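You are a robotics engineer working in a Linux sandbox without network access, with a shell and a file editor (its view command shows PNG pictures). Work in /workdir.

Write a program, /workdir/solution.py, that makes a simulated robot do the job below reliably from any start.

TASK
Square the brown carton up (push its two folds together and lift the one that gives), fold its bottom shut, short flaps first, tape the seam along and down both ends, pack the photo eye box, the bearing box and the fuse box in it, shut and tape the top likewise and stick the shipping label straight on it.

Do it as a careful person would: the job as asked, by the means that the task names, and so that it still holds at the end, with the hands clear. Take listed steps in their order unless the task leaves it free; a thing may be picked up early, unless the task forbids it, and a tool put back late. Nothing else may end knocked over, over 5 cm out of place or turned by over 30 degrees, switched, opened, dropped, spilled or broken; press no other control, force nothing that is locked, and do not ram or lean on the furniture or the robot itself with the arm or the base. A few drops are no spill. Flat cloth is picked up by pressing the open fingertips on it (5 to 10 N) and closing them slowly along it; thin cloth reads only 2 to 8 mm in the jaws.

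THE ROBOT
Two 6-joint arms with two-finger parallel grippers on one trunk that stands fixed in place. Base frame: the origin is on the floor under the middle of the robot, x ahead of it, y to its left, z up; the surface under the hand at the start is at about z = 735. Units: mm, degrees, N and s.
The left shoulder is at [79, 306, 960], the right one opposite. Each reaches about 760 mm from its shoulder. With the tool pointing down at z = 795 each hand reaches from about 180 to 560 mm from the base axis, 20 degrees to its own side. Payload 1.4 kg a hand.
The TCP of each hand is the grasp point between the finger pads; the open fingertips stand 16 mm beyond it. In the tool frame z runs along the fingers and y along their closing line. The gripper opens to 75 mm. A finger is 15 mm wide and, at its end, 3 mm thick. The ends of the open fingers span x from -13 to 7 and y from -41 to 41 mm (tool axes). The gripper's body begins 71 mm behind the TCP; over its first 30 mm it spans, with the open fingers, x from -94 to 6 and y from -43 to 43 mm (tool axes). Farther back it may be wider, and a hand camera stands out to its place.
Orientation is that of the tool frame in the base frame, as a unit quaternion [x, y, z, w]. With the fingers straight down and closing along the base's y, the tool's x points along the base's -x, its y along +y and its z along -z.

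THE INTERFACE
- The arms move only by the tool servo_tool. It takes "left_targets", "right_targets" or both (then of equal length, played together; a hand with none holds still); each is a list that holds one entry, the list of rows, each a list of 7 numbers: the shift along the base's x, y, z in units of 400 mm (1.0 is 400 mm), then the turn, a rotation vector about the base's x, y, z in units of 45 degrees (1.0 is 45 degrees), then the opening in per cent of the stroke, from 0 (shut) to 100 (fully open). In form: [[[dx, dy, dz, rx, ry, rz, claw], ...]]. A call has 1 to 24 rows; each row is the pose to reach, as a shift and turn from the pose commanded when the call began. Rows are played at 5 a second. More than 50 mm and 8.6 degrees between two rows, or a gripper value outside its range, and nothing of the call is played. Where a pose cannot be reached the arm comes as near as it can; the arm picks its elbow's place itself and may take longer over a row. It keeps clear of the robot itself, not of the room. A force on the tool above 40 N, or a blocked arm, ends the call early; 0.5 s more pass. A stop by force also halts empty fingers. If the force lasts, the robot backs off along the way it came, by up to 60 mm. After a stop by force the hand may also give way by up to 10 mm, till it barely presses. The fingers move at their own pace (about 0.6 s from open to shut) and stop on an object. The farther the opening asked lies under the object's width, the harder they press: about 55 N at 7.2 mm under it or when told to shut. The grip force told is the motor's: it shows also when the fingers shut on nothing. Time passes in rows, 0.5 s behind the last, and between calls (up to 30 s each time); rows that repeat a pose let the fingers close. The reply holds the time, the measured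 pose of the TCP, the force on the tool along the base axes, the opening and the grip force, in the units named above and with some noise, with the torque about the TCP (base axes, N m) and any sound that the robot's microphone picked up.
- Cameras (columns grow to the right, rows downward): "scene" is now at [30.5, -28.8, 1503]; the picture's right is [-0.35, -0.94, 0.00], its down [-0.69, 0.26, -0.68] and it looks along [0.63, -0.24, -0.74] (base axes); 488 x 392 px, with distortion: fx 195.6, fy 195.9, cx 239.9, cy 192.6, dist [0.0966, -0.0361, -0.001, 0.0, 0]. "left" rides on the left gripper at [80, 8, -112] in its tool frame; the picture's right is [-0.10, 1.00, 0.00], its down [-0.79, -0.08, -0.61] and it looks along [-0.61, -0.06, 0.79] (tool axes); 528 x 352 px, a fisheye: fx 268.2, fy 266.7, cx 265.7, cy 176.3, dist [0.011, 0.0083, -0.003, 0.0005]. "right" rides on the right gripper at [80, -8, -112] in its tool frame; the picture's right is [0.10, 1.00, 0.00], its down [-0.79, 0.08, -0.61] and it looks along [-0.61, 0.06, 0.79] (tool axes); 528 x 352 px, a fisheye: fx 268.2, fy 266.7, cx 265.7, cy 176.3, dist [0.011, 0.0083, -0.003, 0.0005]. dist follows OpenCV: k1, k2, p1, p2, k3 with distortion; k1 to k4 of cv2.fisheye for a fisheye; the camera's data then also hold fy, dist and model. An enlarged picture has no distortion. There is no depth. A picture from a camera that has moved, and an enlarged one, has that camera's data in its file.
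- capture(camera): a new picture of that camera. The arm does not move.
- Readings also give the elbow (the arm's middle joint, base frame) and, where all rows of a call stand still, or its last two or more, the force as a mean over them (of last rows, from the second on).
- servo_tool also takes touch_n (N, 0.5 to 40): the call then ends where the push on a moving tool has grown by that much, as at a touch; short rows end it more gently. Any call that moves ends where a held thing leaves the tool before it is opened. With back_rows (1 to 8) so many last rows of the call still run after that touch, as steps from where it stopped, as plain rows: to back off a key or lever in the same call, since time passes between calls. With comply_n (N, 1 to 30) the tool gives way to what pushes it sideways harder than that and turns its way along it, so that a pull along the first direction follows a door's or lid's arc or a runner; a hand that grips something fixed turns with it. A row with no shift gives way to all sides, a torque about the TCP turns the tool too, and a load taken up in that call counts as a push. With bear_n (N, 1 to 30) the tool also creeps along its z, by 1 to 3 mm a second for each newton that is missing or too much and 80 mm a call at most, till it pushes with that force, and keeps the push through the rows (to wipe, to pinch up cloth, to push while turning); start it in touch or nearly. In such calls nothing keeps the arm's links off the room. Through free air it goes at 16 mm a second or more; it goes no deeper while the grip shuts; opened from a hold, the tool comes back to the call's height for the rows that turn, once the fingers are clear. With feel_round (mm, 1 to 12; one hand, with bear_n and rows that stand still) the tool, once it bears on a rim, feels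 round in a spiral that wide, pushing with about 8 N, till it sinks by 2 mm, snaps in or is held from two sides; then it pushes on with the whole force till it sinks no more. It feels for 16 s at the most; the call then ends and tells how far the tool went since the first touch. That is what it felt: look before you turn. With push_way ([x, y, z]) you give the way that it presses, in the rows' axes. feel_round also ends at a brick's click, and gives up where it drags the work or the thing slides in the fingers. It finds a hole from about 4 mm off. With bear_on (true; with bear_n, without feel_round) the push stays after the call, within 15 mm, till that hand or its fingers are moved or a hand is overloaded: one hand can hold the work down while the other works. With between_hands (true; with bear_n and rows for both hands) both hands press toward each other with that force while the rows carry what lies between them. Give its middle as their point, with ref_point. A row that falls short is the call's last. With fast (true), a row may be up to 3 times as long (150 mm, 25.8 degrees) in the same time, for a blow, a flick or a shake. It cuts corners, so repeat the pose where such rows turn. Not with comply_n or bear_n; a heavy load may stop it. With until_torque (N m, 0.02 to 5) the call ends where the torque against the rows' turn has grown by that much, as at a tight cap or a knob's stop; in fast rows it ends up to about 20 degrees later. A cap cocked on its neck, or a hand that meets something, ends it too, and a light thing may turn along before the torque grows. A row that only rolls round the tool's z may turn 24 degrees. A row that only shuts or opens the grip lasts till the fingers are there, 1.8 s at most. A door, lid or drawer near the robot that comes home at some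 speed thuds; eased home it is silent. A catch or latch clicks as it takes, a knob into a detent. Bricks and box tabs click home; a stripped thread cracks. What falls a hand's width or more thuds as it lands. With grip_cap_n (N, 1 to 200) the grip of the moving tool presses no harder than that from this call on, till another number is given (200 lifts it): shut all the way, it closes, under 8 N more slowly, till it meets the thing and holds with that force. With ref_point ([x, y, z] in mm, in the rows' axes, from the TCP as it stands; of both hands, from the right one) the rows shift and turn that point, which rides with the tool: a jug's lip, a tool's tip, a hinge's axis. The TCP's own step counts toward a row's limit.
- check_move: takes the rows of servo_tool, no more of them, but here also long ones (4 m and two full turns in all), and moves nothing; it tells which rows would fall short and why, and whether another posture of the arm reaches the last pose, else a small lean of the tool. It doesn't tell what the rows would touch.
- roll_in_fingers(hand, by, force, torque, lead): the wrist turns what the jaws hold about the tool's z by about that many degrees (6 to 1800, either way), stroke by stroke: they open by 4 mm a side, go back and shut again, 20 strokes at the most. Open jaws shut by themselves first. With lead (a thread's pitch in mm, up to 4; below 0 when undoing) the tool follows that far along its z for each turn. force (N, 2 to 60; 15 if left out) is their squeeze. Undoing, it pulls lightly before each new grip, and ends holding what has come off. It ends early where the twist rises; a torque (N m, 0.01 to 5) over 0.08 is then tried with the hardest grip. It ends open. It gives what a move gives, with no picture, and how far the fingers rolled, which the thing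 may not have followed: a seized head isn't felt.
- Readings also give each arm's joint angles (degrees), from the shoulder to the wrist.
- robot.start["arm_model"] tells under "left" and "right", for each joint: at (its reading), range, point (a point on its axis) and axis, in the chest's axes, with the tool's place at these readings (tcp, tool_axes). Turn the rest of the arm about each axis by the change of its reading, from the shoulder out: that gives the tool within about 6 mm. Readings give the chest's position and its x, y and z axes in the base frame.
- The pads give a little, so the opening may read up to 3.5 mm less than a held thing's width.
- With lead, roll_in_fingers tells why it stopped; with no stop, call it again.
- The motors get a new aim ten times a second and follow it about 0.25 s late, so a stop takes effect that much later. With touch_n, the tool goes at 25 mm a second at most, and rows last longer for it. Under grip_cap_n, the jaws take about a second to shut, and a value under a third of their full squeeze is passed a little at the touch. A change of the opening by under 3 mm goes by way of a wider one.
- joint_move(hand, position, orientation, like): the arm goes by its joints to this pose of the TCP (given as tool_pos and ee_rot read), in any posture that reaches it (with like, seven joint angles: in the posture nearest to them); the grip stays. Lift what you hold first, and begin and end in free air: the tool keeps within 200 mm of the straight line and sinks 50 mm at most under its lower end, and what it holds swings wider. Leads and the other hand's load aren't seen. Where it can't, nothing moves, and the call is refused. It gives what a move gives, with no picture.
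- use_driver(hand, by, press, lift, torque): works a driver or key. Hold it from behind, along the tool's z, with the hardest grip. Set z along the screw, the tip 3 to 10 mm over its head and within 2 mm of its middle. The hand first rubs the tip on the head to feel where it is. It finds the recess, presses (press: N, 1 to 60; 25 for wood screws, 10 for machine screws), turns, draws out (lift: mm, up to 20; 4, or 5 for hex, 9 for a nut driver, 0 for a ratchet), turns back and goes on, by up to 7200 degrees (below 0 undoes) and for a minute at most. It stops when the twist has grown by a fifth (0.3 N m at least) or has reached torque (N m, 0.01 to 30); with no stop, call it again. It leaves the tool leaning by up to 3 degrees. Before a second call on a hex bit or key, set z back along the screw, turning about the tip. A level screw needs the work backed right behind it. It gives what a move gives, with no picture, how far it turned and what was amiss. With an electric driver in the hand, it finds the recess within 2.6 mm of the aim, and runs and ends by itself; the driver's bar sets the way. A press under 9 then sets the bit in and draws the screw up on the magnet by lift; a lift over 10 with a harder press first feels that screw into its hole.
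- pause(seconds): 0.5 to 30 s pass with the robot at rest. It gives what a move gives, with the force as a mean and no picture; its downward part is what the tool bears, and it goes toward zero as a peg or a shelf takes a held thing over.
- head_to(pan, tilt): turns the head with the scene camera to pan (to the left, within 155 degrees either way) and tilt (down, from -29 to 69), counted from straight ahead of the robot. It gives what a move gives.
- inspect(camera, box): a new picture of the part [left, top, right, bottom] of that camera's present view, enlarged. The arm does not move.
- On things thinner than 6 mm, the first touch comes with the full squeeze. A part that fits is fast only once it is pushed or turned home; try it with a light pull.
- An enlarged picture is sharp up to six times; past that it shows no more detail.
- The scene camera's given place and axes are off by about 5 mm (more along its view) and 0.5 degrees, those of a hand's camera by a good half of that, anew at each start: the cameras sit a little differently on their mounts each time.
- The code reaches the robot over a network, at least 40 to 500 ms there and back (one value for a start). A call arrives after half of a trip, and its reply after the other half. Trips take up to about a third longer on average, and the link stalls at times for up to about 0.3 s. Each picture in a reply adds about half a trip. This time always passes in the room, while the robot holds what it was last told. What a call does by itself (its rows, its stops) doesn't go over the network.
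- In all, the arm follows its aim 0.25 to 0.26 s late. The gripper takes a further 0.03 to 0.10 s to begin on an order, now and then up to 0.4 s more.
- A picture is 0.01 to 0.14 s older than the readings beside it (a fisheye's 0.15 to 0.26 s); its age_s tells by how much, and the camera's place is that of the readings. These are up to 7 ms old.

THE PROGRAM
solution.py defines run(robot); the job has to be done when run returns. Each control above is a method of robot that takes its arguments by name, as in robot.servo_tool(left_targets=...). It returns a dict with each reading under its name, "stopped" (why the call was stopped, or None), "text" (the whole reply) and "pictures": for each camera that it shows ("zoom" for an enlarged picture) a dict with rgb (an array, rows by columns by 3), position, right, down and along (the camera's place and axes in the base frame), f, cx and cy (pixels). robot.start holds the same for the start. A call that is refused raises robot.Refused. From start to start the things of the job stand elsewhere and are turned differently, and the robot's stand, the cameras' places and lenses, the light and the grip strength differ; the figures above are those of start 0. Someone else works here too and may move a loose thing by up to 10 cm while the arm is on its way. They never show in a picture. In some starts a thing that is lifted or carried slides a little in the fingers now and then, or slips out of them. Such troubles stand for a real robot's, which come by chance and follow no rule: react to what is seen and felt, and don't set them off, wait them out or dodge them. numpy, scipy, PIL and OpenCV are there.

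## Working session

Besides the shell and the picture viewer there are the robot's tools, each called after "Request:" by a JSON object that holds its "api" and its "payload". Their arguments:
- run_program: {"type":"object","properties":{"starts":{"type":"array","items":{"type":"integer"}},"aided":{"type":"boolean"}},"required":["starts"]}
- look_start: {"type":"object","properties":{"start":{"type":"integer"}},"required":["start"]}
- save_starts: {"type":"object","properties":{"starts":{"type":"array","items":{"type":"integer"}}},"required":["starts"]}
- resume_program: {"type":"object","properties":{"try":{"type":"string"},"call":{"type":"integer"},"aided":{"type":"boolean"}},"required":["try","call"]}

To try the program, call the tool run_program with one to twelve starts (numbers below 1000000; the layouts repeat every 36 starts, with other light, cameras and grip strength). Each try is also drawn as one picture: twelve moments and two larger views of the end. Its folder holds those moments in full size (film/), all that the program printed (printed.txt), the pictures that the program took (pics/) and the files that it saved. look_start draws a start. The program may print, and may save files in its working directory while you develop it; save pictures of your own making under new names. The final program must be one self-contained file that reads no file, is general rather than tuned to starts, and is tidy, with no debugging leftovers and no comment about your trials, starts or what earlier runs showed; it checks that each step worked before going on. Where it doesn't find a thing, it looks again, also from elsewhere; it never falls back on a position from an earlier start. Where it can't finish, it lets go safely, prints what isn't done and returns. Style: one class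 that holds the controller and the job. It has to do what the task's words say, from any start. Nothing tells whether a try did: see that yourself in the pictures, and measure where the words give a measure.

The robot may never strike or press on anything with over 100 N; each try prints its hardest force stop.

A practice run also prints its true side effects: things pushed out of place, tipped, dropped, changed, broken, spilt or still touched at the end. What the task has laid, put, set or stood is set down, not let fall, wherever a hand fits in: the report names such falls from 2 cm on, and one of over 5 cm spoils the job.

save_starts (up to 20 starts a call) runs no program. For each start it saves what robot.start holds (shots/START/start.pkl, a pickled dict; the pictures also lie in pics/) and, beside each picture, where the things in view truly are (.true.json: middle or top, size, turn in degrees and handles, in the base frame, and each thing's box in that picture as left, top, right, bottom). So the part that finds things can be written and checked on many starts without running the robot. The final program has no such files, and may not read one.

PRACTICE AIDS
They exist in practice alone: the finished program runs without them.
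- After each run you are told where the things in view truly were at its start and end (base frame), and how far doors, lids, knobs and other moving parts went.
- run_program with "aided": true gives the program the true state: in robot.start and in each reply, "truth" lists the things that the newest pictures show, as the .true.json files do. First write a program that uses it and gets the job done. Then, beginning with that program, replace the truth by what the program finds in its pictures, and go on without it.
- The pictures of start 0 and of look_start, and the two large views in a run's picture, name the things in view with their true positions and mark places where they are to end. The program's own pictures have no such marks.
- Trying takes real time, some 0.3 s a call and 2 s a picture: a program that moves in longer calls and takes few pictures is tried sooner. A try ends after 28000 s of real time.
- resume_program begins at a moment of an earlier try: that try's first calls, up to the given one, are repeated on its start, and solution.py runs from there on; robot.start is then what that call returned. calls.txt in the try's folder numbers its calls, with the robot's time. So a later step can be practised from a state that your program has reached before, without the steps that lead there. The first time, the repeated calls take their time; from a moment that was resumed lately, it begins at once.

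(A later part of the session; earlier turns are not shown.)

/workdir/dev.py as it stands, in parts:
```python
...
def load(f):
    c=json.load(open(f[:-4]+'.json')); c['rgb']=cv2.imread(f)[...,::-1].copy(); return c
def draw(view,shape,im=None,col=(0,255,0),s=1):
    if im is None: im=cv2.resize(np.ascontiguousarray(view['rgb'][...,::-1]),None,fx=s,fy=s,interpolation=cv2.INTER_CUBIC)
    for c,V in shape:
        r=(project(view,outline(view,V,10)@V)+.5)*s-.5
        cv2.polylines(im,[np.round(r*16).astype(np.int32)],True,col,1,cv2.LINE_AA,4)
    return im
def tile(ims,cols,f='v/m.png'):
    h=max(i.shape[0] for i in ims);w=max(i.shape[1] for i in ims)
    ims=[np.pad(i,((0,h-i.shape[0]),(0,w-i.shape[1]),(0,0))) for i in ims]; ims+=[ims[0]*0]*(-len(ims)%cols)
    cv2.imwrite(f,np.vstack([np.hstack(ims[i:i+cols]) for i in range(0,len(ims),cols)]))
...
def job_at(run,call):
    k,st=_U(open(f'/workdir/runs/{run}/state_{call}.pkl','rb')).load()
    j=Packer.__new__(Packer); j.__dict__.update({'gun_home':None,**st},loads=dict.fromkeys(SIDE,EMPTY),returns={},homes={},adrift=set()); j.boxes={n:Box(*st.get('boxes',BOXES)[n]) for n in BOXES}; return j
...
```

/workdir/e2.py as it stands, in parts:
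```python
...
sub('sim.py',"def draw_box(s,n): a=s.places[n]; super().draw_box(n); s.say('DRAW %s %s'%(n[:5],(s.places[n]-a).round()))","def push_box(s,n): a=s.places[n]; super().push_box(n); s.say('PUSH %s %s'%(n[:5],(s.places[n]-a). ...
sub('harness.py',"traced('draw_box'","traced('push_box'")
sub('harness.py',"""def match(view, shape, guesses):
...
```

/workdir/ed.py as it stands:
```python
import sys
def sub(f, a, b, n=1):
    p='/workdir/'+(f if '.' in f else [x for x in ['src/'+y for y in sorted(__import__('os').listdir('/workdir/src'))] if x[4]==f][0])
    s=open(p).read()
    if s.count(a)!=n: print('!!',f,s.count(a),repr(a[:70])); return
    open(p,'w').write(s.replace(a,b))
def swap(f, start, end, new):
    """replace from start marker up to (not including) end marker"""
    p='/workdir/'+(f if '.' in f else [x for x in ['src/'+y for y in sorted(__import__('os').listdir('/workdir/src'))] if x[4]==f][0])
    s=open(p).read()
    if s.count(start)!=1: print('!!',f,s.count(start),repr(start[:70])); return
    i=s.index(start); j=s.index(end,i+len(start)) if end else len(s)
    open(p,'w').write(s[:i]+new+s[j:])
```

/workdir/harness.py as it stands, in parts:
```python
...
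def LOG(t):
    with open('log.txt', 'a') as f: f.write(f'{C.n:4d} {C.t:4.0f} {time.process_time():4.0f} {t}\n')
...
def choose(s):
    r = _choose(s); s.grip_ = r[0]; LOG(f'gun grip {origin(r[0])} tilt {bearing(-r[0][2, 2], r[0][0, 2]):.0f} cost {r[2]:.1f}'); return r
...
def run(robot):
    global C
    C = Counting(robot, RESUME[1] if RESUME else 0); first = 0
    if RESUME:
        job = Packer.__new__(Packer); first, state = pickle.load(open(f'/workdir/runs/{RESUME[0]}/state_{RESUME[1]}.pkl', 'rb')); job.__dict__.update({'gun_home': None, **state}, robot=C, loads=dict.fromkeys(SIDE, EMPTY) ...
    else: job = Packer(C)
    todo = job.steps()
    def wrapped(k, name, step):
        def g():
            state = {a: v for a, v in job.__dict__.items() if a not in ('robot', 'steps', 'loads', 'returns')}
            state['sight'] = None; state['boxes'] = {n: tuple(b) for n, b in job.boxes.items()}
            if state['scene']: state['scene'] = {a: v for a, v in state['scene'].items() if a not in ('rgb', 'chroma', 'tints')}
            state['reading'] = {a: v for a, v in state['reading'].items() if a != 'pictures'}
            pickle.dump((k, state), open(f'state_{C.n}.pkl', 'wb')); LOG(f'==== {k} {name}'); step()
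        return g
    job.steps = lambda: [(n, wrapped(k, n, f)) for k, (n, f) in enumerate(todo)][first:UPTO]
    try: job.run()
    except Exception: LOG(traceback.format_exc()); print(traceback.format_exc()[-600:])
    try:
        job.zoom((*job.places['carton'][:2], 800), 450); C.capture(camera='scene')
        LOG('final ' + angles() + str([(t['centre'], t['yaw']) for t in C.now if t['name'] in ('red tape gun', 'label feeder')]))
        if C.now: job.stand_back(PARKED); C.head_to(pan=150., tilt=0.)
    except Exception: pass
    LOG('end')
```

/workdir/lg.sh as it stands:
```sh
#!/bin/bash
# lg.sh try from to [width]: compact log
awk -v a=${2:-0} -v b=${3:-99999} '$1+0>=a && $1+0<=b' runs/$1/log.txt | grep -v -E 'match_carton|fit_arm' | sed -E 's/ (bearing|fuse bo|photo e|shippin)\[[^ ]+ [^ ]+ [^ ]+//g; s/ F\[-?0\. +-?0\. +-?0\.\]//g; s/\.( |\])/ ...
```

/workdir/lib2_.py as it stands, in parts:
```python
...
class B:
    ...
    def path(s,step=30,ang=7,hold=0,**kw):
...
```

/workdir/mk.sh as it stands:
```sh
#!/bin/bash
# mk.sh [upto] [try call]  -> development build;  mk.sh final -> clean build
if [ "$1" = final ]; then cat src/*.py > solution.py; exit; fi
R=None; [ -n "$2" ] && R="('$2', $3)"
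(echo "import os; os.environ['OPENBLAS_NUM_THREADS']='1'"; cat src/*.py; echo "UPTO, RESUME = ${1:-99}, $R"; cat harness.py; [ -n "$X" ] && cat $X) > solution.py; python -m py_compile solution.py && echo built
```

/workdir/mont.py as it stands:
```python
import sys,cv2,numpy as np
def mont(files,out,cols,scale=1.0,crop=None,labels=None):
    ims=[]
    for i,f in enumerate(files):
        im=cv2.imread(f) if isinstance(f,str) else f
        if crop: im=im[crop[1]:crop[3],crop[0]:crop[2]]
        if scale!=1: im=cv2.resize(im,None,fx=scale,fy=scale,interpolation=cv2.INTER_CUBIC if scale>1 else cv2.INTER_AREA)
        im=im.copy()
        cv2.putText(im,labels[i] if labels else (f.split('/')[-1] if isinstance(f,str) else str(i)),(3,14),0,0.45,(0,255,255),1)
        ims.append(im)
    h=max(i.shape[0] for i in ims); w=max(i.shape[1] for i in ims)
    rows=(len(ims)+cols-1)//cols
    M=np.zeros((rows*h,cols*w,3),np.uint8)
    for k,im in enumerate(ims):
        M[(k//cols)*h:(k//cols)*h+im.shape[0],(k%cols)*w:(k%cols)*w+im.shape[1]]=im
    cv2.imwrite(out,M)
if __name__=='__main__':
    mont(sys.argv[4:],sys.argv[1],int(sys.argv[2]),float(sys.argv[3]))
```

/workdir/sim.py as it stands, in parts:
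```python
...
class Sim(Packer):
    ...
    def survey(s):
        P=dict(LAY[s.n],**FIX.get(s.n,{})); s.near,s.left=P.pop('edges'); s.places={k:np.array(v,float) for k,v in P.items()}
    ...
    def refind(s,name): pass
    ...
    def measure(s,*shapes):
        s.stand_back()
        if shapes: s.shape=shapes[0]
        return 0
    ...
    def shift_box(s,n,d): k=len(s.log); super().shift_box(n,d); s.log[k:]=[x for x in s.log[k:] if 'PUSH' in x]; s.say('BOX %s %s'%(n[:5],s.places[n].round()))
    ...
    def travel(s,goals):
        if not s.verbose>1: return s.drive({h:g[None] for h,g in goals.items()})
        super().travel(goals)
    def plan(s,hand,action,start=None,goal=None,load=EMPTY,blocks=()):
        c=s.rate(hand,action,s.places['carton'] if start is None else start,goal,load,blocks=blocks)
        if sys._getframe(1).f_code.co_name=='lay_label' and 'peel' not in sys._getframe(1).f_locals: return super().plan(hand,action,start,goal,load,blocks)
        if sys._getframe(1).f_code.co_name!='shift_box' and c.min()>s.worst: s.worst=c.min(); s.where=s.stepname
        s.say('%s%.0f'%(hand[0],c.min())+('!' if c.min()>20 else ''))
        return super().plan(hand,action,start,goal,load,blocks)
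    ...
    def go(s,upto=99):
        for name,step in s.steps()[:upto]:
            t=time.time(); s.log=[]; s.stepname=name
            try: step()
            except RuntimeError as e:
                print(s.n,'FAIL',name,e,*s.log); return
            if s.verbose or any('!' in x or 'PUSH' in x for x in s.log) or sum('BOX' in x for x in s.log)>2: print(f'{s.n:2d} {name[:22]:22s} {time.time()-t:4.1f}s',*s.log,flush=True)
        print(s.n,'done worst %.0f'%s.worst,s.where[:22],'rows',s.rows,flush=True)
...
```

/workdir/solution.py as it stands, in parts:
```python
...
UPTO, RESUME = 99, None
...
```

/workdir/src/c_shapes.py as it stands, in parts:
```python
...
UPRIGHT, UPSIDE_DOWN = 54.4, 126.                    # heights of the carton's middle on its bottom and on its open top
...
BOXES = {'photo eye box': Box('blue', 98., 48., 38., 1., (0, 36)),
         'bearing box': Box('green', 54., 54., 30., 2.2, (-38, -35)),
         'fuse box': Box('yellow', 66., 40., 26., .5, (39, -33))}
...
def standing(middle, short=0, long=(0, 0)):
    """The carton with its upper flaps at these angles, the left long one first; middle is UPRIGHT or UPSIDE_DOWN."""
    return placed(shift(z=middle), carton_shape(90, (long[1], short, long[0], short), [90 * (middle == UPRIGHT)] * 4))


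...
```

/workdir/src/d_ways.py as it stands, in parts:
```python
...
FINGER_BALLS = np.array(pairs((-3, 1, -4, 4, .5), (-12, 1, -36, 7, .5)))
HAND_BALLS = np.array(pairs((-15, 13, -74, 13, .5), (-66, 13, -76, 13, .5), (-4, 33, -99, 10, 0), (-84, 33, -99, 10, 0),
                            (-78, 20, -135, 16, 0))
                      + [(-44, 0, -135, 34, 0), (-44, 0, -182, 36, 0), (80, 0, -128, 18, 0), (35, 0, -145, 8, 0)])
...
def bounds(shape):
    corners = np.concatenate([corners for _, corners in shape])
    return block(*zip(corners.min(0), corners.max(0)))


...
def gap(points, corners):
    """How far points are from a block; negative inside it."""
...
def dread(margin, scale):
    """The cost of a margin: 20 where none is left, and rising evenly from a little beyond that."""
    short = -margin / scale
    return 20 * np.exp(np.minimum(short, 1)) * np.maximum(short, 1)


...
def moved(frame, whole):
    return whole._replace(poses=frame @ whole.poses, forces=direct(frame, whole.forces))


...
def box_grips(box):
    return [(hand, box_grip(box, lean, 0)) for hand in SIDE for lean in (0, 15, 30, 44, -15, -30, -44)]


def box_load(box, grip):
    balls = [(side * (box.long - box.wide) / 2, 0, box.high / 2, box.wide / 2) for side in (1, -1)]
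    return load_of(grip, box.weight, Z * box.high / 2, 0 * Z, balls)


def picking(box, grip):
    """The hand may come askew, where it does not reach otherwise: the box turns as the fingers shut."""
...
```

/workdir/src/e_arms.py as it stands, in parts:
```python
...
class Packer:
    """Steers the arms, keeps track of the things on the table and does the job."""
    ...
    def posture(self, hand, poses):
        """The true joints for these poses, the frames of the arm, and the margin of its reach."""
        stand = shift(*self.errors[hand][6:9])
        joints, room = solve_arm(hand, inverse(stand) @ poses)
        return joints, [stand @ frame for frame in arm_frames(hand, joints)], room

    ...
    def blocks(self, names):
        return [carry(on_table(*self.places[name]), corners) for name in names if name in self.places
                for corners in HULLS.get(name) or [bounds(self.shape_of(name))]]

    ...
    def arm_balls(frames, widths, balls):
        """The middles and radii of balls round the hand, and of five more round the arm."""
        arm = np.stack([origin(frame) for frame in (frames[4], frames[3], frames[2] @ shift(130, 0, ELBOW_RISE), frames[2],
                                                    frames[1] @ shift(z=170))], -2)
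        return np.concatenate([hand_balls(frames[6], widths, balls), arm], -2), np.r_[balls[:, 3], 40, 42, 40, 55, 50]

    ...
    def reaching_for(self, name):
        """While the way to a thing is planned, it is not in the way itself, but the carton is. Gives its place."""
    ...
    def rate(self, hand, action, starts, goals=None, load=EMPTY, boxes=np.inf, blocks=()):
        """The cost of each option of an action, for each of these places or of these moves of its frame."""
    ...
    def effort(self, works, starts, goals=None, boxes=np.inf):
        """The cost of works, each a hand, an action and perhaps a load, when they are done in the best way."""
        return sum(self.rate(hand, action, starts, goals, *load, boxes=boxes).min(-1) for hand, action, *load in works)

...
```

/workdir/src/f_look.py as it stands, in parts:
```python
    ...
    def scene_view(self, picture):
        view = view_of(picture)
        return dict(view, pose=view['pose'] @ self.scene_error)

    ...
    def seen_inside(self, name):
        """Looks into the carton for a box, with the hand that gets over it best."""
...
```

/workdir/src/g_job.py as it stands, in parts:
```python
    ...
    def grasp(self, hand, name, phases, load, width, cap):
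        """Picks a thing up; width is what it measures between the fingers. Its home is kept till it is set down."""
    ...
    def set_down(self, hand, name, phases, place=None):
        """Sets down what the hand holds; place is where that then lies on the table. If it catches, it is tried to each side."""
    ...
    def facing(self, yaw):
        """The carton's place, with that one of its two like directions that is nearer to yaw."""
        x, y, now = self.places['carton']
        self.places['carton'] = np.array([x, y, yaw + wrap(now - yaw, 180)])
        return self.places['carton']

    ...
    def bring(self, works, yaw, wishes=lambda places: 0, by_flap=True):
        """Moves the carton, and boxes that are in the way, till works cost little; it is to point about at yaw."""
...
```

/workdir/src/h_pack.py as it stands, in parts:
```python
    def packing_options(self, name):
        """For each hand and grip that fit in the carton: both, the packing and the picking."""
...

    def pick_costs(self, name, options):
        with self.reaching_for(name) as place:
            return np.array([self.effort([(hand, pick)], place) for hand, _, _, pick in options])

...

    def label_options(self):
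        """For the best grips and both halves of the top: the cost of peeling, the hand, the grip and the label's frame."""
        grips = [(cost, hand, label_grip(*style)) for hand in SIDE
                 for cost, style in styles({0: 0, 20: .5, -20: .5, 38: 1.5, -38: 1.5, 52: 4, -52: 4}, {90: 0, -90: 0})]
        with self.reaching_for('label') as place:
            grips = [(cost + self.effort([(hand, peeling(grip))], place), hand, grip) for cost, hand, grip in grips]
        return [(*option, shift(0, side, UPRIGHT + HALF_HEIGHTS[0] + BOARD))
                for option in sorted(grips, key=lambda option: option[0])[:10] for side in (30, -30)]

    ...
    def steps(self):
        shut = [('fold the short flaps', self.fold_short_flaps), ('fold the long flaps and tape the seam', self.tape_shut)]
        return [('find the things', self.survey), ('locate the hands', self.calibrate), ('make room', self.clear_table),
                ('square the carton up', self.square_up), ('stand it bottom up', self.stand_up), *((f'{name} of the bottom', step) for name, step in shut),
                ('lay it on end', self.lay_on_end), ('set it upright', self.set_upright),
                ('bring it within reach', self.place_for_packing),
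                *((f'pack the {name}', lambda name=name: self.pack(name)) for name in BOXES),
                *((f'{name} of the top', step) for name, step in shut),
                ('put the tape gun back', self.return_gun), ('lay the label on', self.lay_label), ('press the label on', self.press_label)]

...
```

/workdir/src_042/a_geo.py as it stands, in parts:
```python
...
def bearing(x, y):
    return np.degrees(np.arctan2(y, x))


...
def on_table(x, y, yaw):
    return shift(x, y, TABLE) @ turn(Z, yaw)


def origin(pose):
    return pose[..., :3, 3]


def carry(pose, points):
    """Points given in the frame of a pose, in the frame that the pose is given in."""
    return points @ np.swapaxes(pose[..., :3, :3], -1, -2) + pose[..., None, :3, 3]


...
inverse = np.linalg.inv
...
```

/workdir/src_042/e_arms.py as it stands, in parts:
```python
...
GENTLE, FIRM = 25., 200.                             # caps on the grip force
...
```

```bash
cd /workdir && cat > t3.py <<'EOF'
from sim import *
s=Sim(28,0); s.survey(); s.shape=standing(UPRIGHT); s.middle=UPRIGHT; s.corner=90
s.places['carton']=np.array([385,-69,13.])
for n in BOXES:
    O=s.packing_options(n)
    print(n,s.places[n])
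    for h,g,a,p in O:
        c=s.rate(h,a,s.places['carton']); c2=s.rate(h,a,s.places['carton'],load=box_load(BOXES[n],g))
        print('  ',h,origin(g).round(),round(bearing(-g[2,2],g[0,2])),len(a),round(min(x for x,_ in a),1),c.min().round(1),c2.min().round(1))
EOF
python t3.py
```

```text
photo eye box [493.  99. -95.]
   left [ 0.  0. 22.] 0 20 1.5 4.4 4.4
   right [ 0.  0. 22.] 0 20 1.5 2.5 2.5
   left [16.  0. 22.] 6 20 1.7 9.6 9.7
   right [16.  0. 22.] 6 20 1.7 2.7 2.7
   left [-8.  0. 22.] -6 20 1.7 4.1 4.0
   right [-8.  0. 22.] -6 20 1.7 2.7 2.7
   left [16.  0. 22.] 12 20 3.5 7.9 7.9
   right [16.  0. 22.] 12 20 3.5 3.5 3.5
   left [-16.   0.  22.] -12 20 2.9 4.9 4.9
   right [-16.   0.  22.] -12 20 2.9 3.9 3.9
bearing box [540. 239.  59.]
   left [-8.  0. 14.] 12 10 2.4 9.9 9.9
   right [-8.  0. 14.] 12 10 2.4 694.5 694.5
   left [ 8.  0. 14.] -12 10 2.0 3.0 3.0
   right [ 8.  0. 14.] -12 10 2.0 3.3 3.4
   left [ 0.  0. 14.] 18 10 2.0 19.8 20.1
   right [ 0.  0. 14.] 18 10 2.0 697.0 697.0
   left [ 0.  0. 14.] -18 5 1.9 3.0 3.0
   right [ 0.  0. 14.] -18 5 1.9 7.4 8.0
   left [ 8.  0. 14.] 24 10 1.7 55.3 56.7
   right [ 8.  0. 14.] 24 10 1.7 729.2 729.2
fuse box [364. 247. 115.]
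   left [-16.   0.  10.] 6 10 3.1 4.1 4.1
   right [-16.   0.  10.] 6 10 3.1 4.1 4.1
   left [16.  0. 10.] -6 9 3.5 7.7 7.7
   right [16.  0. 10.] -6 9 3.5 779.6 779.6
   left [-16.   0.  10.] 12 10 1.7 2.7 2.7
   right [-16.   0.  10.] 12 10 1.7 1.8 1.8
   left [16.  0. 10.] -12 10 1.3 3.0 3.0
   right [16.  0. 10.] -12 10 1.3 792.7 792.7
   left [ 0.  0. 10.] 18 10 1.5 2.5 2.5
   right [ 0.  0. 10.] 18 10 1.5 1.5 1.5
   left [ 0.  0. 10.] -18 10 1.2 3.2 3.2
   right [ 0.  0. 10.] -18 10 1.2 848.8 848.8
   left [ 8.  0. 10.] 24 10 1.2 2.2 2.2
   right [ 8.  0. 10.] 24 10 1.2 1.2 1.2
```

```bash
cd /workdir && cat > /tmp/e4.py <<'EOF'
import sys; sys.path.insert(0,'/workdir')
from ed import *
swap('h',"    def pick_costs(self","    def label_options",'''    def pick_costs(self, name, works):
        """A function of the carton's places that gives the cost of each of these works that pick a box."""
        place, hull, costs, middles = self.places.pop(name), bounds(self.shape), [], []
        for hand, action in works:
            rates = self.rate(hand, action, place)
            for k in np.argsort(rates)[:3]:
                down = moved(on_table(*place), action[k][1][1])
                balls, radii = self.arm_balls(self.posture(hand, down.poses)[1], down.widths, np.vstack([FINGER_BALLS, HAND_BALLS]))
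                costs.append(rates[k])
                middles.append(balls)
        self.places[name] = place

        def cost(places):
            gaps = gap(carry(inverse(on_table(*places.T))[:, None, None], np.array(middles)), hull) - radii
            return (costs + dread(gaps.min((-1, -2)), 7)).reshape(len(places), len(works), -1).min(-1)
        return cost

    def packing_costs(self, name, options):
        """A function of the carton's places: the costs of the options, and last that of laying the box elsewhere first."""
        box = self.boxes[name]
        straight = self.pick_costs(name, [(hand, pick) for hand, _, _, pick in options])
        anyhow = self.pick_costs(name, [(hand, picking(box, grip)) for hand, grip in box_grips(box)])

        def cost(places):
            packs = np.column_stack([self.effort([(hand, action)], places, boxes=0) for hand, _, action, _ in options])
            return np.column_stack([packs + straight(places), packs.min(1) + 9 + np.minimum(anyhow(places).min(1), 25)])
        return cost

    def place_for_packing(self, first):
        """Moves the carton to where the boxes that are left, and most of all the first, are easily packed."""
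        costs = {name: self.packing_costs(name, self.packing_options(name)) for name in BOXES if name in self.places}
        self.bring([], self.facing(-40)[2],
                   lambda places: sum(cost(places).min(1) * (1 if name == first else .6) for name, cost in costs.items()))

    def pack(self, name):
        """Packs a box; one that no hand can take straight to the carton is first laid within reach."""
        for attempt in range(6):
            self.measure()
            if name in self.homes and self.seen_inside(name):
                return
            for other in {name} | set(BOXES) & set(self.places):
                self.refind(other)
            options = self.packing_options(name)
            costs = self.packing_costs(name, options)(self.places['carton'][None])[0]
            if costs.min() > 7 and attempt % 3 == 0:
                self.place_for_packing(name)
            elif costs.argmin() == len(options):
                hand, _, _, pick = min(options, key=lambda option: self.effort([option[::2]], self.places['carton']))
                self.shift_box(name, lambda spots: self.effort([(hand, pick)], spots))
            else:
                break
        else:
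            raise RuntimeError(f'the {name} is out of reach')
        hand, grip, action, pick = options[self.choose(costs[:-1])]
        with self.reaching_for(name) as place:
            pick = self.plan(hand, pick, place)
        self.grasp(hand, name, pick, box_load(self.boxes[name], grip), self.boxes[name].wide, GENTLE)
        self.set_down(hand, name, self.plan(hand, action, load=self.loads[hand]))

''')
sub('h',"                ('bring it within reach', self.place_for_packing),\n","")
sub('harness.py',"first += first >= 15 and RESUME[0] < '043'","first -= 10 <= first < 15 and RESUME[0] < '043'")
EOF
python /tmp/e4.py; sed -i "s/if s.verbose or any/if (s.verbose==1 or s.verbose==-1 and 'pack' in name) or any/; s/if not s.verbose>1/if not s.verbose>1/" sim.py; (python sim.py "[4,3,34,11]" -1 > /tmp/s1.txt 2>&1 &) ; python sim.py "[28,27,6,19]" -1 > /tmp/s2.txt 2>&1; sleep 5; cat /tmp/s1.txt /tmp/s2.txt | cut -c1-220
```

```text
 4 fold the long flaps an  9.1s r3 TOW! [ 491. -580.   24.] r1 drag [460. -96.   0.] l2 l1 l1 r1 r7
 4 pack the photo eye box 17.9s l0 r2 shove78 [ 483. -228.    6.] BOX photo [ 459.   14. -394.] r0 r3
 4 pack the bearing box    6.2s BOX beari [ 462.   51. -116.] r0 r4
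 4 pack the fuse box       4.9s BOX fuse  [461.  85.  41.] r0 r1
 4 put the tape gun back   0.2s r3 TOW! [ 626. -616.   25.]
4 done worst 7 fold the long flaps an rows 1808
 3 pack the photo eye box  0.5s l0 l5
 3 pack the bearing box    0.4s l1 l3
 3 pack the fuse box       8.2s l0 r0 shove78 [400. -90.  19.] l5 l2
3 done worst 6 square the carton up rows 1416
34 pack the photo eye box 11.3s l0 r2 shove78 [ 492. -259.    6.] BOX photo [468.  15. -72.] r0 r3
34 pack the bearing box    6.1s BOX beari [470.  36. -29.] r0 r3
34 pack the fuse box       4.1s BOX fuse  [469.  78.  44.] r0 r1
34 done worst 10 square the carton up rows 1729
11 pack the photo eye box  0.5s r1 r2
11 pack the bearing box    9.1s l0 r1 shove78 [ 372. -141.   21.] l0 l3
11 pack the fuse box       0.4s l1 l2
11 done worst 4 fold the long flaps an rows 1483
28 pack the photo eye box 22.4s l0 r1 shove78 [345. -68. -21.] l6 l3
28 pack the bearing box    0.5s l3 l3
28 pack the fuse box       0.6s l0 l1
28 done worst 6 pack the photo eye box rows 1282
27 pack the photo eye box 18.9s l0 r0 shove78 [ 298. -143.    0.] l0 l4
27 pack the bearing box    0.4s r0 r3
27 pack the fuse box       0.5s l0 l3
27 done worst 13 square the carton up rows 1558
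 6 pack the photo eye box 12.0s l1 r0 shove78 [423.   9.  -0.] l0 l3
 6 pack the bearing box    0.5s l0 l3
 6 pack the fuse box       0.5s l1 l1
6 done worst 5 fold the long flaps an rows 1461
19 square the carton up   41.1s PUSH fuse  [-2. 90.  0.] BOX fuse  [508. 137.  91.] BOX fuse  [402. 283.  73.] l1 r1 slide [ 468. -208.  -27.] BOX photo [692. 207.  10.] l0 r1 slide [ 437. -136.  -67.] l0 r0 slide [417. 
19 pack the photo eye box 11.3s l0 r1 shove78 [ 440. -100.   26.] BOX photo [404.  91. -21.] r0 r3
19 pack the bearing box    0.4s l0 l3
19 pack the fuse box       0.5s l0 l2
19 done worst 9 square the carton up rows 1558
```

```bash
cd /workdir && ls runs/042_start28/state_*; cat > x_twice.py <<'EOF'
_ts = Packer.tape_shut
def tape_shut(s):
    _ts(s)
    if not s.doubt:
        LOG('second pass'); s.doubt = 3.; _ts(s)
Packer.tape_shut = tape_shut
EOF
X=x_twice.py ./mk.sh 7 042_start28 130
```

```text
runs/042_start28/state_0.pkl
runs/042_start28/state_111.pkl
runs/042_start28/state_121.pkl
runs/042_start28/state_130.pkl
runs/042_start28/state_183.pkl
runs/042_start28/state_233.pkl
runs/042_start28/state_29.pkl
runs/042_start28/state_88.pkl
built
```

Request:
{"api": "resume_program", "payload": {"try": "042_start28", "call": 130, "aided": true}}

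```text
start 28: the program ran to its end; ended at 803 s after 242 calls; force stops 0; side effects: none; picture: runs/044_start28/film.png
truly, at the start (base frame, mm): brown carton middle [411.0, -125.0, 737.0], turned -90.0 degrees; photo eye box middle [493.0, 99.0, 754.0], turned -95.0 degrees; brown carton inside top [366.0, -125.0, 813.0], turned -90.0 degrees; bearing box middle [540.0, 239.0, 750.0], turned 59.0 degrees; fuse box middle [364.0, 247.0, 748.0], turned 115.0 degrees; shipping label middle [586.0, 125.0, 810.0], turned -90.0 degrees; brown carton left bottom flap middle [326.0, -90.0, 743.0], turned to 0.0 degrees (shut 90.0, open 0.0); brown carton front bottom flap middle [322.0, -125.0, 737.0], turned to 0.0 degrees (shut 90.0, open 0.0); brown carton left wall middle [411.0, -90.0, 743.0], turned to 2.0 degrees (shut 90.0, open 0.0); brown carton back bottom flap middle [322.0, -275.0, 746.0], turned to 0.0 degrees (shut 90.0, open 0.0); brown carton left top flap middle [496.0, -90.0, 743.0], turned to 0.0 degrees (shut 90.0, open 0.0); brown carton back wall middle [411.0, -275.0, 746.0], turned to 178.0 degrees (shut 90.0, open 0.0); brown carton front top flap middle [500.0, -125.0, 737.0], turned to 0.0 degrees (shut 90.0, open 0.0); brown carton back top flap middle [500.0, -275.0, 746.0], turned to 0.0 degrees (shut 90.0, open 0.0); label feeder middle [612.0, 125.0, 772.0], turned -90.0 degrees
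truly, at the end (base frame, mm): brown carton middle [421.0, -6.0, 861.0], turned -171.0 degrees; photo eye box middle [494.0, 76.0, 754.0], turned -96.0 degrees; brown carton inside top [433.0, -82.0, 906.0], turned -171.0 degrees; shipping label middle [586.0, 125.0, 810.0], turned -90.0 degrees
truly, parts that move: brown carton left bottom flap turns from 90 (shut) to 0 (open) degrees: 0 at the start, 0 to 154.8 on the way, 95 at the end; brown carton front bottom flap turns from 90 (shut) to 0 (open) degrees: 0 at the start, -1.5 to 90.5 on the way, 90.5 at the end; brown carton left wall turns from 90 (shut) to 0 (open) degrees: 2 at the start, 2 to 135 on the way, 88.1 at the end; brown carton back bottom flap turns from 90 (shut) to 0 (open) degrees: 0 at the start, -1.5 to 90.5 on the way, 90.1 at the end; brown carton left top flap turns from 90 (shut) to 0 (open) degrees: 0 at the start, 0 to 6 on the way, 1 at the end; brown carton back wall turns from 90 (shut) to 0 (open) degrees: 178 at the start, 45 to 178 on the way, 91.9 at the end; brown carton front top flap turns from 90 (shut) to 0 (open) degrees: 0 at the start, -5.5 to 3.5 on the way, -0.7 at the end; brown carton back top flap turns from 90 (shut) to 0 (open) degrees: 0 at the start, -2.7 to 2.6 on the way, 1.3 at the end
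Stopped: the hand did not get round the photo eye box. Not done: fold the long flaps and tape the seam of the bottom
```

```bash
cd /workdir; ./lg.sh 044_start28 0 9999 190
```

```text
 130 0 1 ==== 6 fold the long flaps and tape the seam of the bottom
 132 278 1 measure: 0 [397.4 -78.9 85.7] brown c[331, -70, 861]y-94t90 rbf=93 rw=88
 134 281 1 refind: tape gun [423.7 -538.1 10.7] true ([440.0, -536.0, 764.0], 10.0, 0)
 134 281 1 gun grip [-37.3 -18 -16.9] tilt 21 cost 0.0
 134 281 1 gun grip [-37.3 -18 -16.9] tilt 21 cost 0.0
 134 281 5 haul [397.4 -78.9 85.7] -> [414.8 -98.7 5.9]
 134 281 5 drag right carton [397.4 -78.9 85.7] -> [414.8 -98.7 5.9]
 137 296 5 r [321 -73 953] e[-0 -1 -1] w30
 138 299 5 r [321 -73 953] e[-1 -1 -1] w3
 139 304 5 r [407 -22 953] e[3 -1 2] F[1 -0 0] w3
 140 305 5 r [407 -22 953] e[-0 -1 -0] w30
 141 306 5 r [407 -22 1013] e[0 -1 1] w30
 144 313 5 measure: 0 [421.9 -97 6.1] Bw=92 brown c[428, -18, 861]y-174t90 rbf=92 rw=88
 146 324 10 l [413 -9 967] e[-1 1 3] w0 | r [431 -185 967] e[-0 1 -1] w0
 148 330 10 l [420 -75 917] e[2 2 -3] F[0 -0 -7] w0 | r [424 -119 917] e[-0 -3 -3] F[-0 0 -7] w0
 151 347 10 l [377 -102 915] e[-5 6 2] F[0 0 -15] w41
 152 349 10 r [430 -174 994] e[-0 1 -1] w0
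 152 349 10 gun grip [-37.3 -18 -16.9] tilt 21 cost 0.0
 154 353 10 r [390 -563 847] e[-1 0 1] w52
 156 354 10 confirm: [1.2 -1.9 -0.4]
 157 357 10 r [391 -563 747] e[1 -1 2] w52
 158 359 10 r [391 -563 747] e[1 -1 1] w22
 159 362 10 r [391 -563 847] e[-1 0 -4] w22
 161 363 10 roll_tape in hand [2.1 -0.2 -0.9 -1.3 -0.9 0.4] 0.57 est [423.7 -538.7 860 ] true ([439.0, -536.0, 859.0], 1) q [-42.3 29.3 93.8 37.9 17.9 -49.3] lag [-0 -1.8 -1 -1.1 1.8 0 ]
 164 373 10 r [547 -67 1035] e[-0 -1 3] w22
 165 374 10 r [547 -67 1035] e[0 -1 3] w22
 165 374 10 trim: [0 0 0] left [0 0.9 2.9]
 166 377 10 heard rip
 166 377 10 r [530 -68 1083] e[-2 -0 4] F[-6 -1 0] w22 | l [377 -102 915] e[-3 5 2] F[5 1 -15] w42
 167 377 10 roll: roller [122 -0 167] e[-0 1 4] turn [0 -1 -0] Bw=92 bbf=90 brown c[428, -19, 861]y-173t90 fbf=90 lbf=93 lw=88 rbf=94 rw=88
 168 380 10 r [477 -74 1109] e[-4 0 1] F[-1 -0 -1] w22 | l [377 -102 915] e[-3 4 2] F[1 0 -15] w42
 169 380 10 roll: roller [88 -0 194] e[-16 4 -1] turn [1 4 0] Bw=92 bbf=90 brown c[428, -19, 861]y-173t90 fbf=90 lbf=93 lw=88 rbf=94 rw=88
 170 381 10 r [477 -74 1109] e[-4 0 1] F[-1 -0 -1] w22
 171 383 10 r [492 -76 1109] e[-7 1 1] F[-1 -0 -1] w22
 171 383 10 trim: [14.7 -1.9 0.5] left [-6.1 0.9 -0.6]
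 172 385 10 heard rip
 172 385 10 r [464 -79 1109] e[2 1 -3] F[0 0 -9] w22 | l [377 -102 915] e[-5 3 2] F[0 0 -15] w41
 173 385 10 roll: roller [74 -3 195] e[3 1 -3] turn [0 -0 0] Bw=92 bbf=90 brown c[428, -20, 861]y-173t90 fbf=90 ftf=-2 lbf=93 lw=88 rbf=94 rw=88
 175 392 10 l [416 -40 915] e[0 -1 3] F[0 0 -14] w0
 176 397 10 heard rip, rip, rip, rip
 177 400 10 heard rip
 177 400 10 r [180 -106 1062] e[-2 -0 1] w22 | l [416 -40 915] e[0 -1 3] F[0 0 -14] w0
 178 400 10 roll: roller [-133 -0 181] e[-4 2 -0] turn [0 1 1] Bw=92 bbf=90 brown c[428, -18, 861]y-173t90 fbf=90 lbf=93 lw=88 rbf=93 rw=88
 179 403 10 heard rip
 179 403 10 r [185 -105 1036] e[1 -0 -6] F[5 1 -2] w22 | l [416 -40 915] e[-18 -5 3] F[-4 -0 -14] w0
 180 403 10 roll: roller [-125 -0 157] e[-4 -4 -10] turn [-1 2 -1] Bw=92 bbf=90 brown c[428, -18, 861]y-173t90 fbf=90 lbf=93 lw=88 rbf=93 rw=88
 181 404 10 heard rip
 181 404 10 r [185 -105 1004] e[0 -0 -2] F[5 1 -1] w22 | l [416 -40 915] e[-18 -5 3] F[-4 -0 -14] w0
 182 404 10 roll: roller [-125 -0 125] e[-4 -2 -4] turn [-0 1 -1] Bw=92 bbf=90 brown c[428, -18, 861]y-173t90 fbf=90 lbf=93 lw=88 rbf=93 rw=88
 183 406 10 heard snap
 183 406 10 r [206 -103 1018] e[-1 0 -4] F[2 0 -1] w22 | l [416 -40 915] e[-17 -4 3] F[-2 -0 -14] w0
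 184 406 10 roll: roller [-125 -0 125] e[-6 -1 -6] turn [-0 2 -0] Bw=92 bbf=90 brown c[428, -17, 861]y-173t90 fbf=90 lbf=93 lw=88 rbf=93 rw=88
 185 410 10 r [184 -105 1096] e[-2 0 0] w22 | l [410 12 985] e[-1 -1 -3] w0
 187 411 10 roll_tape: in hand [-3.4 -1.1 -0.1 -0.2 -0.9 -0.4] 0.57 est [221.4 -117.6 1078.2] true ([239.0, -111.0, 1077.0], 90) q [3.9 -45.4 140.5 44.9 72.4 86.6] lag [-0.1 -0.8 -1 -3.2 3.2
 192 427 10 r [391 -563 847] e[-1 -1 -0] w22
 193 428 10 r [391 -563 847] e[-1 -1 -0] w22
 193 428 10 trim: [0 0 0] left [-1.3 -0.7 -0.8]
 194 431 10 r [391 -563 747] e[-2 1 4] F[0 0 -2] w22
 195 433 10 r [391 -563 747] e[-2 0 2] w52
 196 434 10 r [391 -563 847] e[-2 1 -6] w52
 198 437 11 measure: 0 [422.2 -96.4 7.1] Bw=92 bbf=90 brown c[428, -17, 861]y-173t90 rbf=93 rw=88
 198 437 11 tape_cover: 1.0
 198 437 11 second pass
 199 437 11 measure: 4 [422.2 -96.4 7.1] Bw=92 bbf=90 brown c[428, -17, 861]y-173t90 rbf=93 rw=88
 201 440 11 refind: tape gun [421.4 -539 10.9] true ([438.0, -537.0, 764.0], 10.0, 0)
 201 440 11 gun grip [-37.3 -18 -16.9] tilt 21 cost 0.0
 201 440 11 gun grip [-37.3 -18 -16.9] tilt 21 cost 0.0
 201 440 15 haul [422.2 -96.4 7.1] -> [413 -78.4 8.4]
 201 440 15 squeeze half 78 [422.2 -96.4 7.1] -> [413 -78.4 8.4]
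 204 455 15 l [410 -1 861] e[-1 2 2] w48 | r [434 -192 861] e[0 -2 1] w48
 205 458 15 l [412 -18 861] e[0 3 0] F[1 -7 0] w48 | r [432 -175 861] e[2 -2 -3] F[-1 7 0] w48
 206 461 15 l [401 0 861] e[2 0 1] F[1 -7 0] w48 | r [425 -157 861] e[3 -5 -3] F[-1 7 0] w48
 207 464 15 l [394 49 931] e[-2 -1 -3] w48 | r [432 -205 931] e[-2 1 -4] w48
 210 472 16 measure: 0 [417.2 -81.9 8.4] Bw=92 bbf=90 brown c[421, -3, 861]y-172t90 rbf=92 rw=88
 212 483 20 l [404 6 967] e[-0 -1 3] w0 | r [430 -169 967] e[-2 -2 -2] w0
 213 488 20 l [414 -60 917] e[1 8 -3] F[0 -0 -8] w0 | r [420 -104 917] e[-9 -8 -3] F[-0 0 -8] w0
 216 504 20 l [373 -88 915] e[-13 17 2] F[0 0 -15] w41
 217 506 20 r [429 -159 994] e[-0 0 1] w0
 217 506 20 gun grip [-37.3 -18 -16.9] tilt 21 cost 0.0
 219 511 20 r [388 -564 847] e[0 2 1] w52
 221 512 20 confirm: [1.8 -1.3 -0.3]
 222 515 20 r [389 -564 747] e[-1 1 1] w52
 223 517 20 r [389 -564 747] e[0 0 1] w22
 224 519 20 r [389 -564 847] e[-1 1 -3] w22
 226 520 20 roll_tape in hand [0.9 -1.2 -0.6 -1.7 -0.9 -0.5] 0.56 est [421.5 -538.5 860.9] true ([437.0, -536.0, 859.0], 1) q [-42.5 29.1 93.9 38.3 18 -49.9] lag [-0.1 -1.8 -0.8 -1.4 1.8 0.2
 229 531 20 r [541 -46 1035] e[0 0 -3] w22
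 230 532 20 r [541 -46 1035] e[1 0 -4] w22
 231 533 20 r [544 -48 1039] e[-1 1 7] w22
 232 534 20 r [540 -49 1029] e[-1 1 -6] w22
 233 536 20 r [546 -49 1041] e[-2 1 2] w22
 234 537 20 r [544 -48 1034] e[-1 0 -6] w22
 235 538 20 r [546 -48 1041] e[-1 -0 4] w22
 235 538 20 trim: [-0.2 -1.8 -3.3] left [5.3 0.5 10.3]
 236 542 20 heard rip
 236 542 20 r [524 -51 1080] e[-1 -2 0] F[-6 -1 0] w22 | l [373 -88 915] e[-10 11 1] F[5 1 -15] w41
 237 542 20 roll: roller [122 -2 164] e[1 -1 0] turn [0 -1 0] Bw=92 bbf=90 brown c[421, -11, 861]y-171t90 fbf=90 ftf=-5 lbf=95 lw=88 rbf=92 rw=88
 238 545 20 r [471 -57 1109] e[-4 1 1] F[-1 -0 -1] w22 | l [373 -88 915] e[-10 9 2] F[1 0 -15] w41
 239 545 20 roll: roller [88 0 194] e[-13 3 -1] turn [1 3 -0] Bw=92 bbf=90 brown c[421, -11, 861]y-171t90 fbf=90 ftf=-5 lbf=95 lw=88 rbf=92 rw=88
 240 546 20 r [471 -57 1109] e[-4 1 1] F[-1 -0 -1] w22
 241 547 20 r [484 -57 1109] e[-7 1 -0] F[-1 -0 -1] w22
 241 547 20 trim: [12.2 -0.6 0.8] left [-7.3 0.1 -1.2]
 242 550 20 heard rip
 242 550 20 r [456 -61 1109] e[2 1 -3] F[0 0 -9] w22 | l [373 -88 915] e[-11 7 2] F[0 0 -15] w41
 243 550 20 roll: roller [72 -2 195] e[4 0 -3] turn [-0 -0 0] Bw=92 bbf=90 brown c[422, -12, 861]y-171t90 fbf=90 ftf=-6 lbf=95 lw=88 rbf=92 rw=88
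 245 557 20 l [409 -25 915] e[-1 -0 3] F[0 0 -14] w0
 246 562 20 heard rip, rip, rip, rip
 247 565 20 heard rip
 247 565 20 r [176 -100 1062] e[-1 0 1] w22 | l [409 -25 915] e[-1 -0 3] F[0 0 -14] w0
 248 565 20 roll: roller [-133 0 181] e[-3 2 -1] turn [1 1 0] Bw=92 bbf=90 brown c[421, -8, 861]y-171t90 fbf=90 ftf=-2 lbf=95 lw=88 rbf=92 rw=88
 249 568 20 heard snap, rip
 249 568 20 r [176 -100 1032] e[2 -1 -7] F[5 1 -2] w22 | l [409 -25 915] e[-19 -6 3] F[-4 -1 -14] w0
 250 568 20 roll: roller [-125 0 157] e[-4 -5 -11] turn [-1 2 -1] Bw=92 bbf=90 brown c[421, -7, 861]y-171t90 fbf=90 lbf=95 lw=88 rbf=92 rw=88
 251 569 20 heard rip
 251 569 20 r [176 -100 1000] e[0 -1 -3] F[5 1 -1] w22 | l [409 -25 915] e[-18 -6 3] F[-4 -1 -14] w0
 252 569 20 roll: roller [-125 0 125] e[-4 -3 -6] turn [-0 2 -0] Bw=92 bbf=90 brown c[421, -7, 861]y-171t90 fbf=90 lbf=95 lw=88 rbf=92 rw=88
 253 571 20 heard snap
 253 571 20 r [202 -97 1018] e[-1 0 -4] F[2 0 -1] w22 | l [409 -25 915] e[-17 -4 3] F[-2 -0 -14] w0
 254 571 20 roll: roller [-125 0 125] e[-6 0 -7] turn [0 2 -0] Bw=92 bbf=90 brown c[421, -6, 861]y-171t90 fbf=90 lbf=95 lw=88 rbf=92 rw=88
 255 575 20 r [180 -100 1096] e[-0 1 -1] w22 | l [401 27 985] e[-0 -2 -3] w0
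 255 575 20 let_go RuntimeError: the tape broke off
 256 577 20 l [401 25 1042] e[0 -1 -3] w12
 257 578 20 r [180 -99 1096] e[0 0 2] w22
 261 593 21 r [389 -564 847] e[-3 1 0] w22
 262 594 21 r [389 -564 847] e[-3 1 0] w22
 262 594 21 trim: [0 0 0] left [-2.4 0.4 -1.1]
 263 598 21 r [389 -564 747] e[-3 -0 4] F[0 0 -2] w22
 264 599 21 r [389 -564 747] e[-2 -1 2] w52
 265 601 21 r [389 -564 847] e[-3 1 -4] w52
 266 604 21 ==== 6 fold the long flaps and tape the seam of the bottom
 267 604 21 measure: 4 [418.5 -84.5 9.2] Bw=92 bbf=90 brown c[421, -6, 861]y-171t90 rbf=92 rw=88
 269 606 21 refind: tape gun [419.4 -539.4 11.1] true ([436.0, -537.0, 764.0], 10.0, 0)
 269 606 21 gun grip [-37.3 -18 -16.9] tilt 21 cost 0.0
 269 606 21 gun grip [-37.3 -18 -16.9] tilt 21 cost 0.0
 271 613 25 refind: bearing box [525.4 238.2 58.1] true ([540.0, 239.0, 750.0], 59.0, 0)
 272 613 25 refind: fuse box [350.2 247.1 114.5] true ([364.0, 247.0, 748.0], 115.0, 0)
 273 613 25 refind: photo eye box [482.9 110.9 83.6] true ([497.0, 112.0, 754.0], -96.0, 0)
 277 628 26 l [487 149 820] e[-1 -0 -3] w22
 277 628 26 push_box: photo eye box [479.5 81.1 83.6]
 277 628 26 shift_box: photo eye box [479.5 81.1 83.6]
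 280 635 26 measure: 0 [418.6 -84.7 9.1] Bw=92 bbf=90 brown c[421, -6, 861]y-171t90 rbf=92 rw=88
 281 635 30 refind: bearing box [525.4 238.2 58.1] true ([540.0, 239.0, 750.0], 59.0, 0)
 282 635 30 refind: fuse box [350.2 247.1 114.5] true ([364.0, 247.0, 748.0], 115.0, 0)
 283 635 30 refind: photo eye box [481.5 74.1 83.6] true ([496.0, 76.0, 754.0], -96.0, 0)
 283 635 30 plan left cost 9.4 option 9
 286 648 30 l [482 74 837] e[1 -0 -1] w70
 288 649 30 confirm: [5.6 -3 -0.2]
 289 651 30 l [483 77 757] e[11 -11 18] w70
 289 651 30 let_go RuntimeError: the hand did not get round the photo eye box
 290 653 30 l [494 66 835] e[-2 -1 -4] w75
 291 655 30 r [279 -495 1035] e[-1 -0 -1] w64
 295 664 30 refind: bearing box [525.5 238.2 58.2] true ([540.0, 239.0, 750.0], 59.0, 0)
 296 664 30 refind: fuse box [350.2 247.1 114.5] true ([364.0, 247.0, 748.0], 115.0, 0)
 297 664 30 refind: photo eye box [481.5 74.1 83.6] true ([496.0, 76.0, 754.0], -96.0, 0)
 297 664 31 plan left cost 9.4 option 9
 300 673 31 l [481 74 837] e[0 -1 1] w70
 302 674 31 confirm: [5.3 -2.7 -0.2]
 303 676 31 l [483 77 757] e[11 -11 17] w70
 303 676 31 let_go RuntimeError: the hand did not get round the photo eye box
 304 678 31 l [494 66 834] e[-3 0 -5] w75
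 305 680 31 r [282 -496 1034] e[-2 0 -1] w75
 309 689 31 refind: bearing box [525.4 238.1 58.1] true ([540.0, 239.0, 750.0], 59.0, 0)
 310 689 31 refind: fuse box [350.2 247.1 114.5] true ([364.0, 247.0, 748.0], 115.0, 0)
 311 689 31 refind: photo eye box [481.5 74.1 83.6] true ([496.0, 76.0, 754.0], -96.0, 0)
 311 689 31 plan left cost 9.4 option 9
 314 698 31 l [481 74 837] e[-0 0 2] w70
 316 699 31 confirm: [5.9 -1.9 -0.2]
 317 701 31 l [482 77 757] e[10 -9 16] w70
 317 701 31 let_go RuntimeError: the hand did not get round the photo eye box
 318 703 31 l [492 68 833] e[-2 0 -6] w75
 319 705 31 r [281 -496 1036] e[-2 0 -1] w75
 322 714 31 ==== 6 fold the long flaps and tape the seam of the bottom
 323 714 32 measure: 4 [418.5 -84.8 9.1] Bw=92 bbf=90 brown c[421, -6, 861]y-171t90 rbf=92 rw=88
 325 717 32 refind: tape gun [419.3 -539.5 11.1] true ([436.0, -537.0, 764.0], 10.0, 0)
 325 717 32 gun grip [-37.3 -18 -16.9] tilt 21 cost 0.0
 325 717 32 gun grip [-37.3 -18 -16.9] tilt 21 cost 0.0
 327 724 36 refind: bearing box [525.4 238.2 58.1] true ([540.0, 239.0, 750.0], 59.0, 0)
 328 724 36 refind: fuse box [350.3 247.1 114.5] true ([364.0, 247.0, 748.0], 115.0, 0)
 329 724 36 refind: photo eye box [481.5 74.2 83.6] true ([496.0, 76.0, 754.0], -96.0, 0)
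 329 724 36 plan left cost 9.4 option 9
 332 732 36 l [482 74 837] e[0 -0 0] w70
 334 733 36 confirm: [6 -2.9 -0.2]
 335 735 36 l [483 77 757] e[13 -9 20] w70
 335 735 36 let_go RuntimeError: the hand did not get round the photo eye box
 336 738 36 l [496 67 837] e[-2 -0 -5] w75
 337 740 36 r [281 -496 1038] e[-1 1 -0] w75
 341 748 36 refind: bearing box [525.4 238.2 58.1] true ([540.0, 239.0, 750.0], 59.0, 0)
 342 748 36 refind: fuse box [350.2 247.1 114.5] true ([364.0, 247.0, 748.0], 115.0, 0)
 343 748 36 refind: photo eye box [479.9 74.2 83.6] true ([494.0, 76.0, 754.0], -96.0, 0)
 343 748 36 plan left cost 9.4 option 10
 346 757 36 l [480 74 837] e[0 -0 -1] w70
 348 758 36 confirm: [5.4 -2.8 -0.2]
 349 760 36 l [482 77 757] e[11 -11 18] w70
 349 760 36 let_go RuntimeError: the hand did not get round the photo eye box
 350 762 36 l [493 66 835] e[-2 0 -5] w75
 351 764 36 r [280 -496 1036] e[-1 2 -2] w75
 355 773 37 refind: bearing box [525.4 238.2 58.1] true ([540.0, 239.0, 750.0], 59.0, 0)
 356 773 37 refind: fuse box [350.2 247.1 114.5] true ([364.0, 247.0, 748.0], 115.0, 0)
 357 773 37 refind: photo eye box [479.9 74.2 83.7] true ([494.0, 76.0, 754.0], -96.0, 0)
 357 773 37 plan left cost 9.4 option 10
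 360 782 37 l [479 74 837] e[-1 0 0] w70
 362 782 37 confirm: [5.4 -1.8 -0.2]
 363 785 37 l [481 77 757] e[11 -9 17] w70
 363 785 37 let_go RuntimeError: the hand did not get round the photo eye box
 364 787 37 l [491 68 834] e[-2 0 -4] w75
 365 789 37 r [281 -497 1034] e[-1 -0 -1] w75
 370 798 37 final Bw=92 bbf=90 brown c[421, -6, 861]y-171t90 rbf=92 rw=88 -537.0, 764.0], 10.0)]
 372 803 37 end
```

```bash
cd /workdir && ls runs/044_start28/state*; grep -n "^28[6-9] \|^290 " runs/044_start28/calls.txt; ls runs/044_start28/pics | tail -40 | tr '\n' ' '; cat > t4.py <<'EOF'
from dev import *
j=job_at('044_start28',322)
print(j.places)
name='photo eye box'; box=BOXES[name]
grips=box_grips(box)
with j.reaching_for(name) as start:
    picks=[j.effort([(h,picking(box,g))],start) for h,g in grips]
    print(np.round(picks))
    h,g=grips[np.argmin(picks)]
    ph=j.plan(h,picking(box,g),start)
    w=ph[1]; q,fr,_=j.posture(h,w.poses); print(h,q[-1],w.poses[-1].round(2))
    B=np.vstack([FINGER_BALLS,HAND_BALLS]); m,r=j.arm_balls(fr,w.widths,B)
    for n in j.places:
        for c in j.blocks([n]):
            d=gap(m,c)-r; k=np.unravel_index(d.argmin(),d.shape); print(n,d.min().round(1),k,m[k].round(),r[k[1]])
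EOF
python t4.py
```

```text
runs/044_start28/state_130.pkl
runs/044_start28/state_266.pkl
runs/044_start28/state_322.pkl
286:286 648.0 s servo_tool
287:287 649.1 s pause
288:288 649.1 s capture
289:289 651.2 s servo_tool
290:290 653.4 s servo_tool
355_zoom.json 355_zoom.png 356_zoom.json 356_zoom.png 357_zoom.json 357_zoom.png 362_left.json 362_left.png 370_zoom.json 370_zoom.png 372_zoom.json 372_zoom.png 374_zoom.json 374_zoom.png 375_zoom.json 375_zoom.png 376_zoom.json 376_zoom.png 381_left.json 381_left.png 389_zoom.json 389_zoom.png 390_zoom.json 390_zoom.png 391_zoom.json 391_zoom.png 396_left.json 396_left.png 403_zoom.json 403_zoom.png 404_zoom.json 404_zoom.png 405_zoom.json 405_zoom.png 410_left.json 410_left.png 418_zoom.json 418_zoom.png 419_scene.json 419_scene.png {'leaflet': array([ 840., -238.,    4.]), 'label': array([575.8, 130.1,  -0.3]), 'carton': array([418.6, -84.7,   9.1]), 'tape gun': array([ 419.4, -539.4,   11.1]), 'bearing box': array([525.4, 238.1,  58.1]), 'fuse box': array([350.2, 247.1, 114.5]), 'photo eye box': array([481.5,  74.1,  83.6])}
[ 35.  20.   9.  21.  34. 119. 140. 255. 159. 155. 185. 351. 159. 370.]
left [-22.9  50.6  81.4  38.6 -28.6  71.1] [[  0.1   1.   -0.1 481.5]
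 [  0.9  -0.1  -0.5  74.1]
 [ -0.5   0.   -0.9 757. ]
 [  0.    0.    0.    1. ]]
leaflet 227.4 (np.int64(1), np.int64(0)) [517.  70. 762.] 4.0
label 8.0 (np.int64(1), np.int64(4)) [532.  93. 829.] 13.0
label 5.6 (np.int64(1), np.int64(4)) [532.  93. 829.] 13.0
carton 27.1 (np.int64(1), np.int64(6)) [527.  50. 856.] 13.0
tape gun 599.4 (np.int64(1), np.int64(7)) [432.  60. 856.] 13.0
tape gun 489.4 (np.int64(1), np.int64(6)) [527.  50. 856.] 13.0
bearing box 46.7 (np.int64(1), np.int64(16)) [496. 207. 828.] 18.0
fuse box 115.7 (np.int64(1), np.int64(16)) [496. 207. 828.] 18.0
still carton 27.1 (np.int64(1), np.int64(6)) [527.  50. 856.] 13.0
```

```bash
cd /workdir && python3 mont.py v/m.png 2 1.4 runs/044_start28/pics/410_left.png runs/044_start28/pics/405_zoom.png; cat > t4.py <<'EOF'
from dev import *
j=job_at('044_start28',322)
v=j.scene_view(load('runs/044_start28/pics/418_zoom.png'))
v=j.scene_view(load('runs/044_start28/pics/405_zoom.png'))
im=draw(v,[('x',c) for c in j.blocks(['label','photo eye box'])],s=1.5)
v2=j.scene_view(load('runs/044_start28/pics/419_scene.png'))
im2=cv2.resize(cv2.imread('runs/044_start28/pics/410_left.png'),None,fx=1.6,fy=1.6)
tile([im,im2],2)
EOF
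python t4.py
```

```text
(no output)
```

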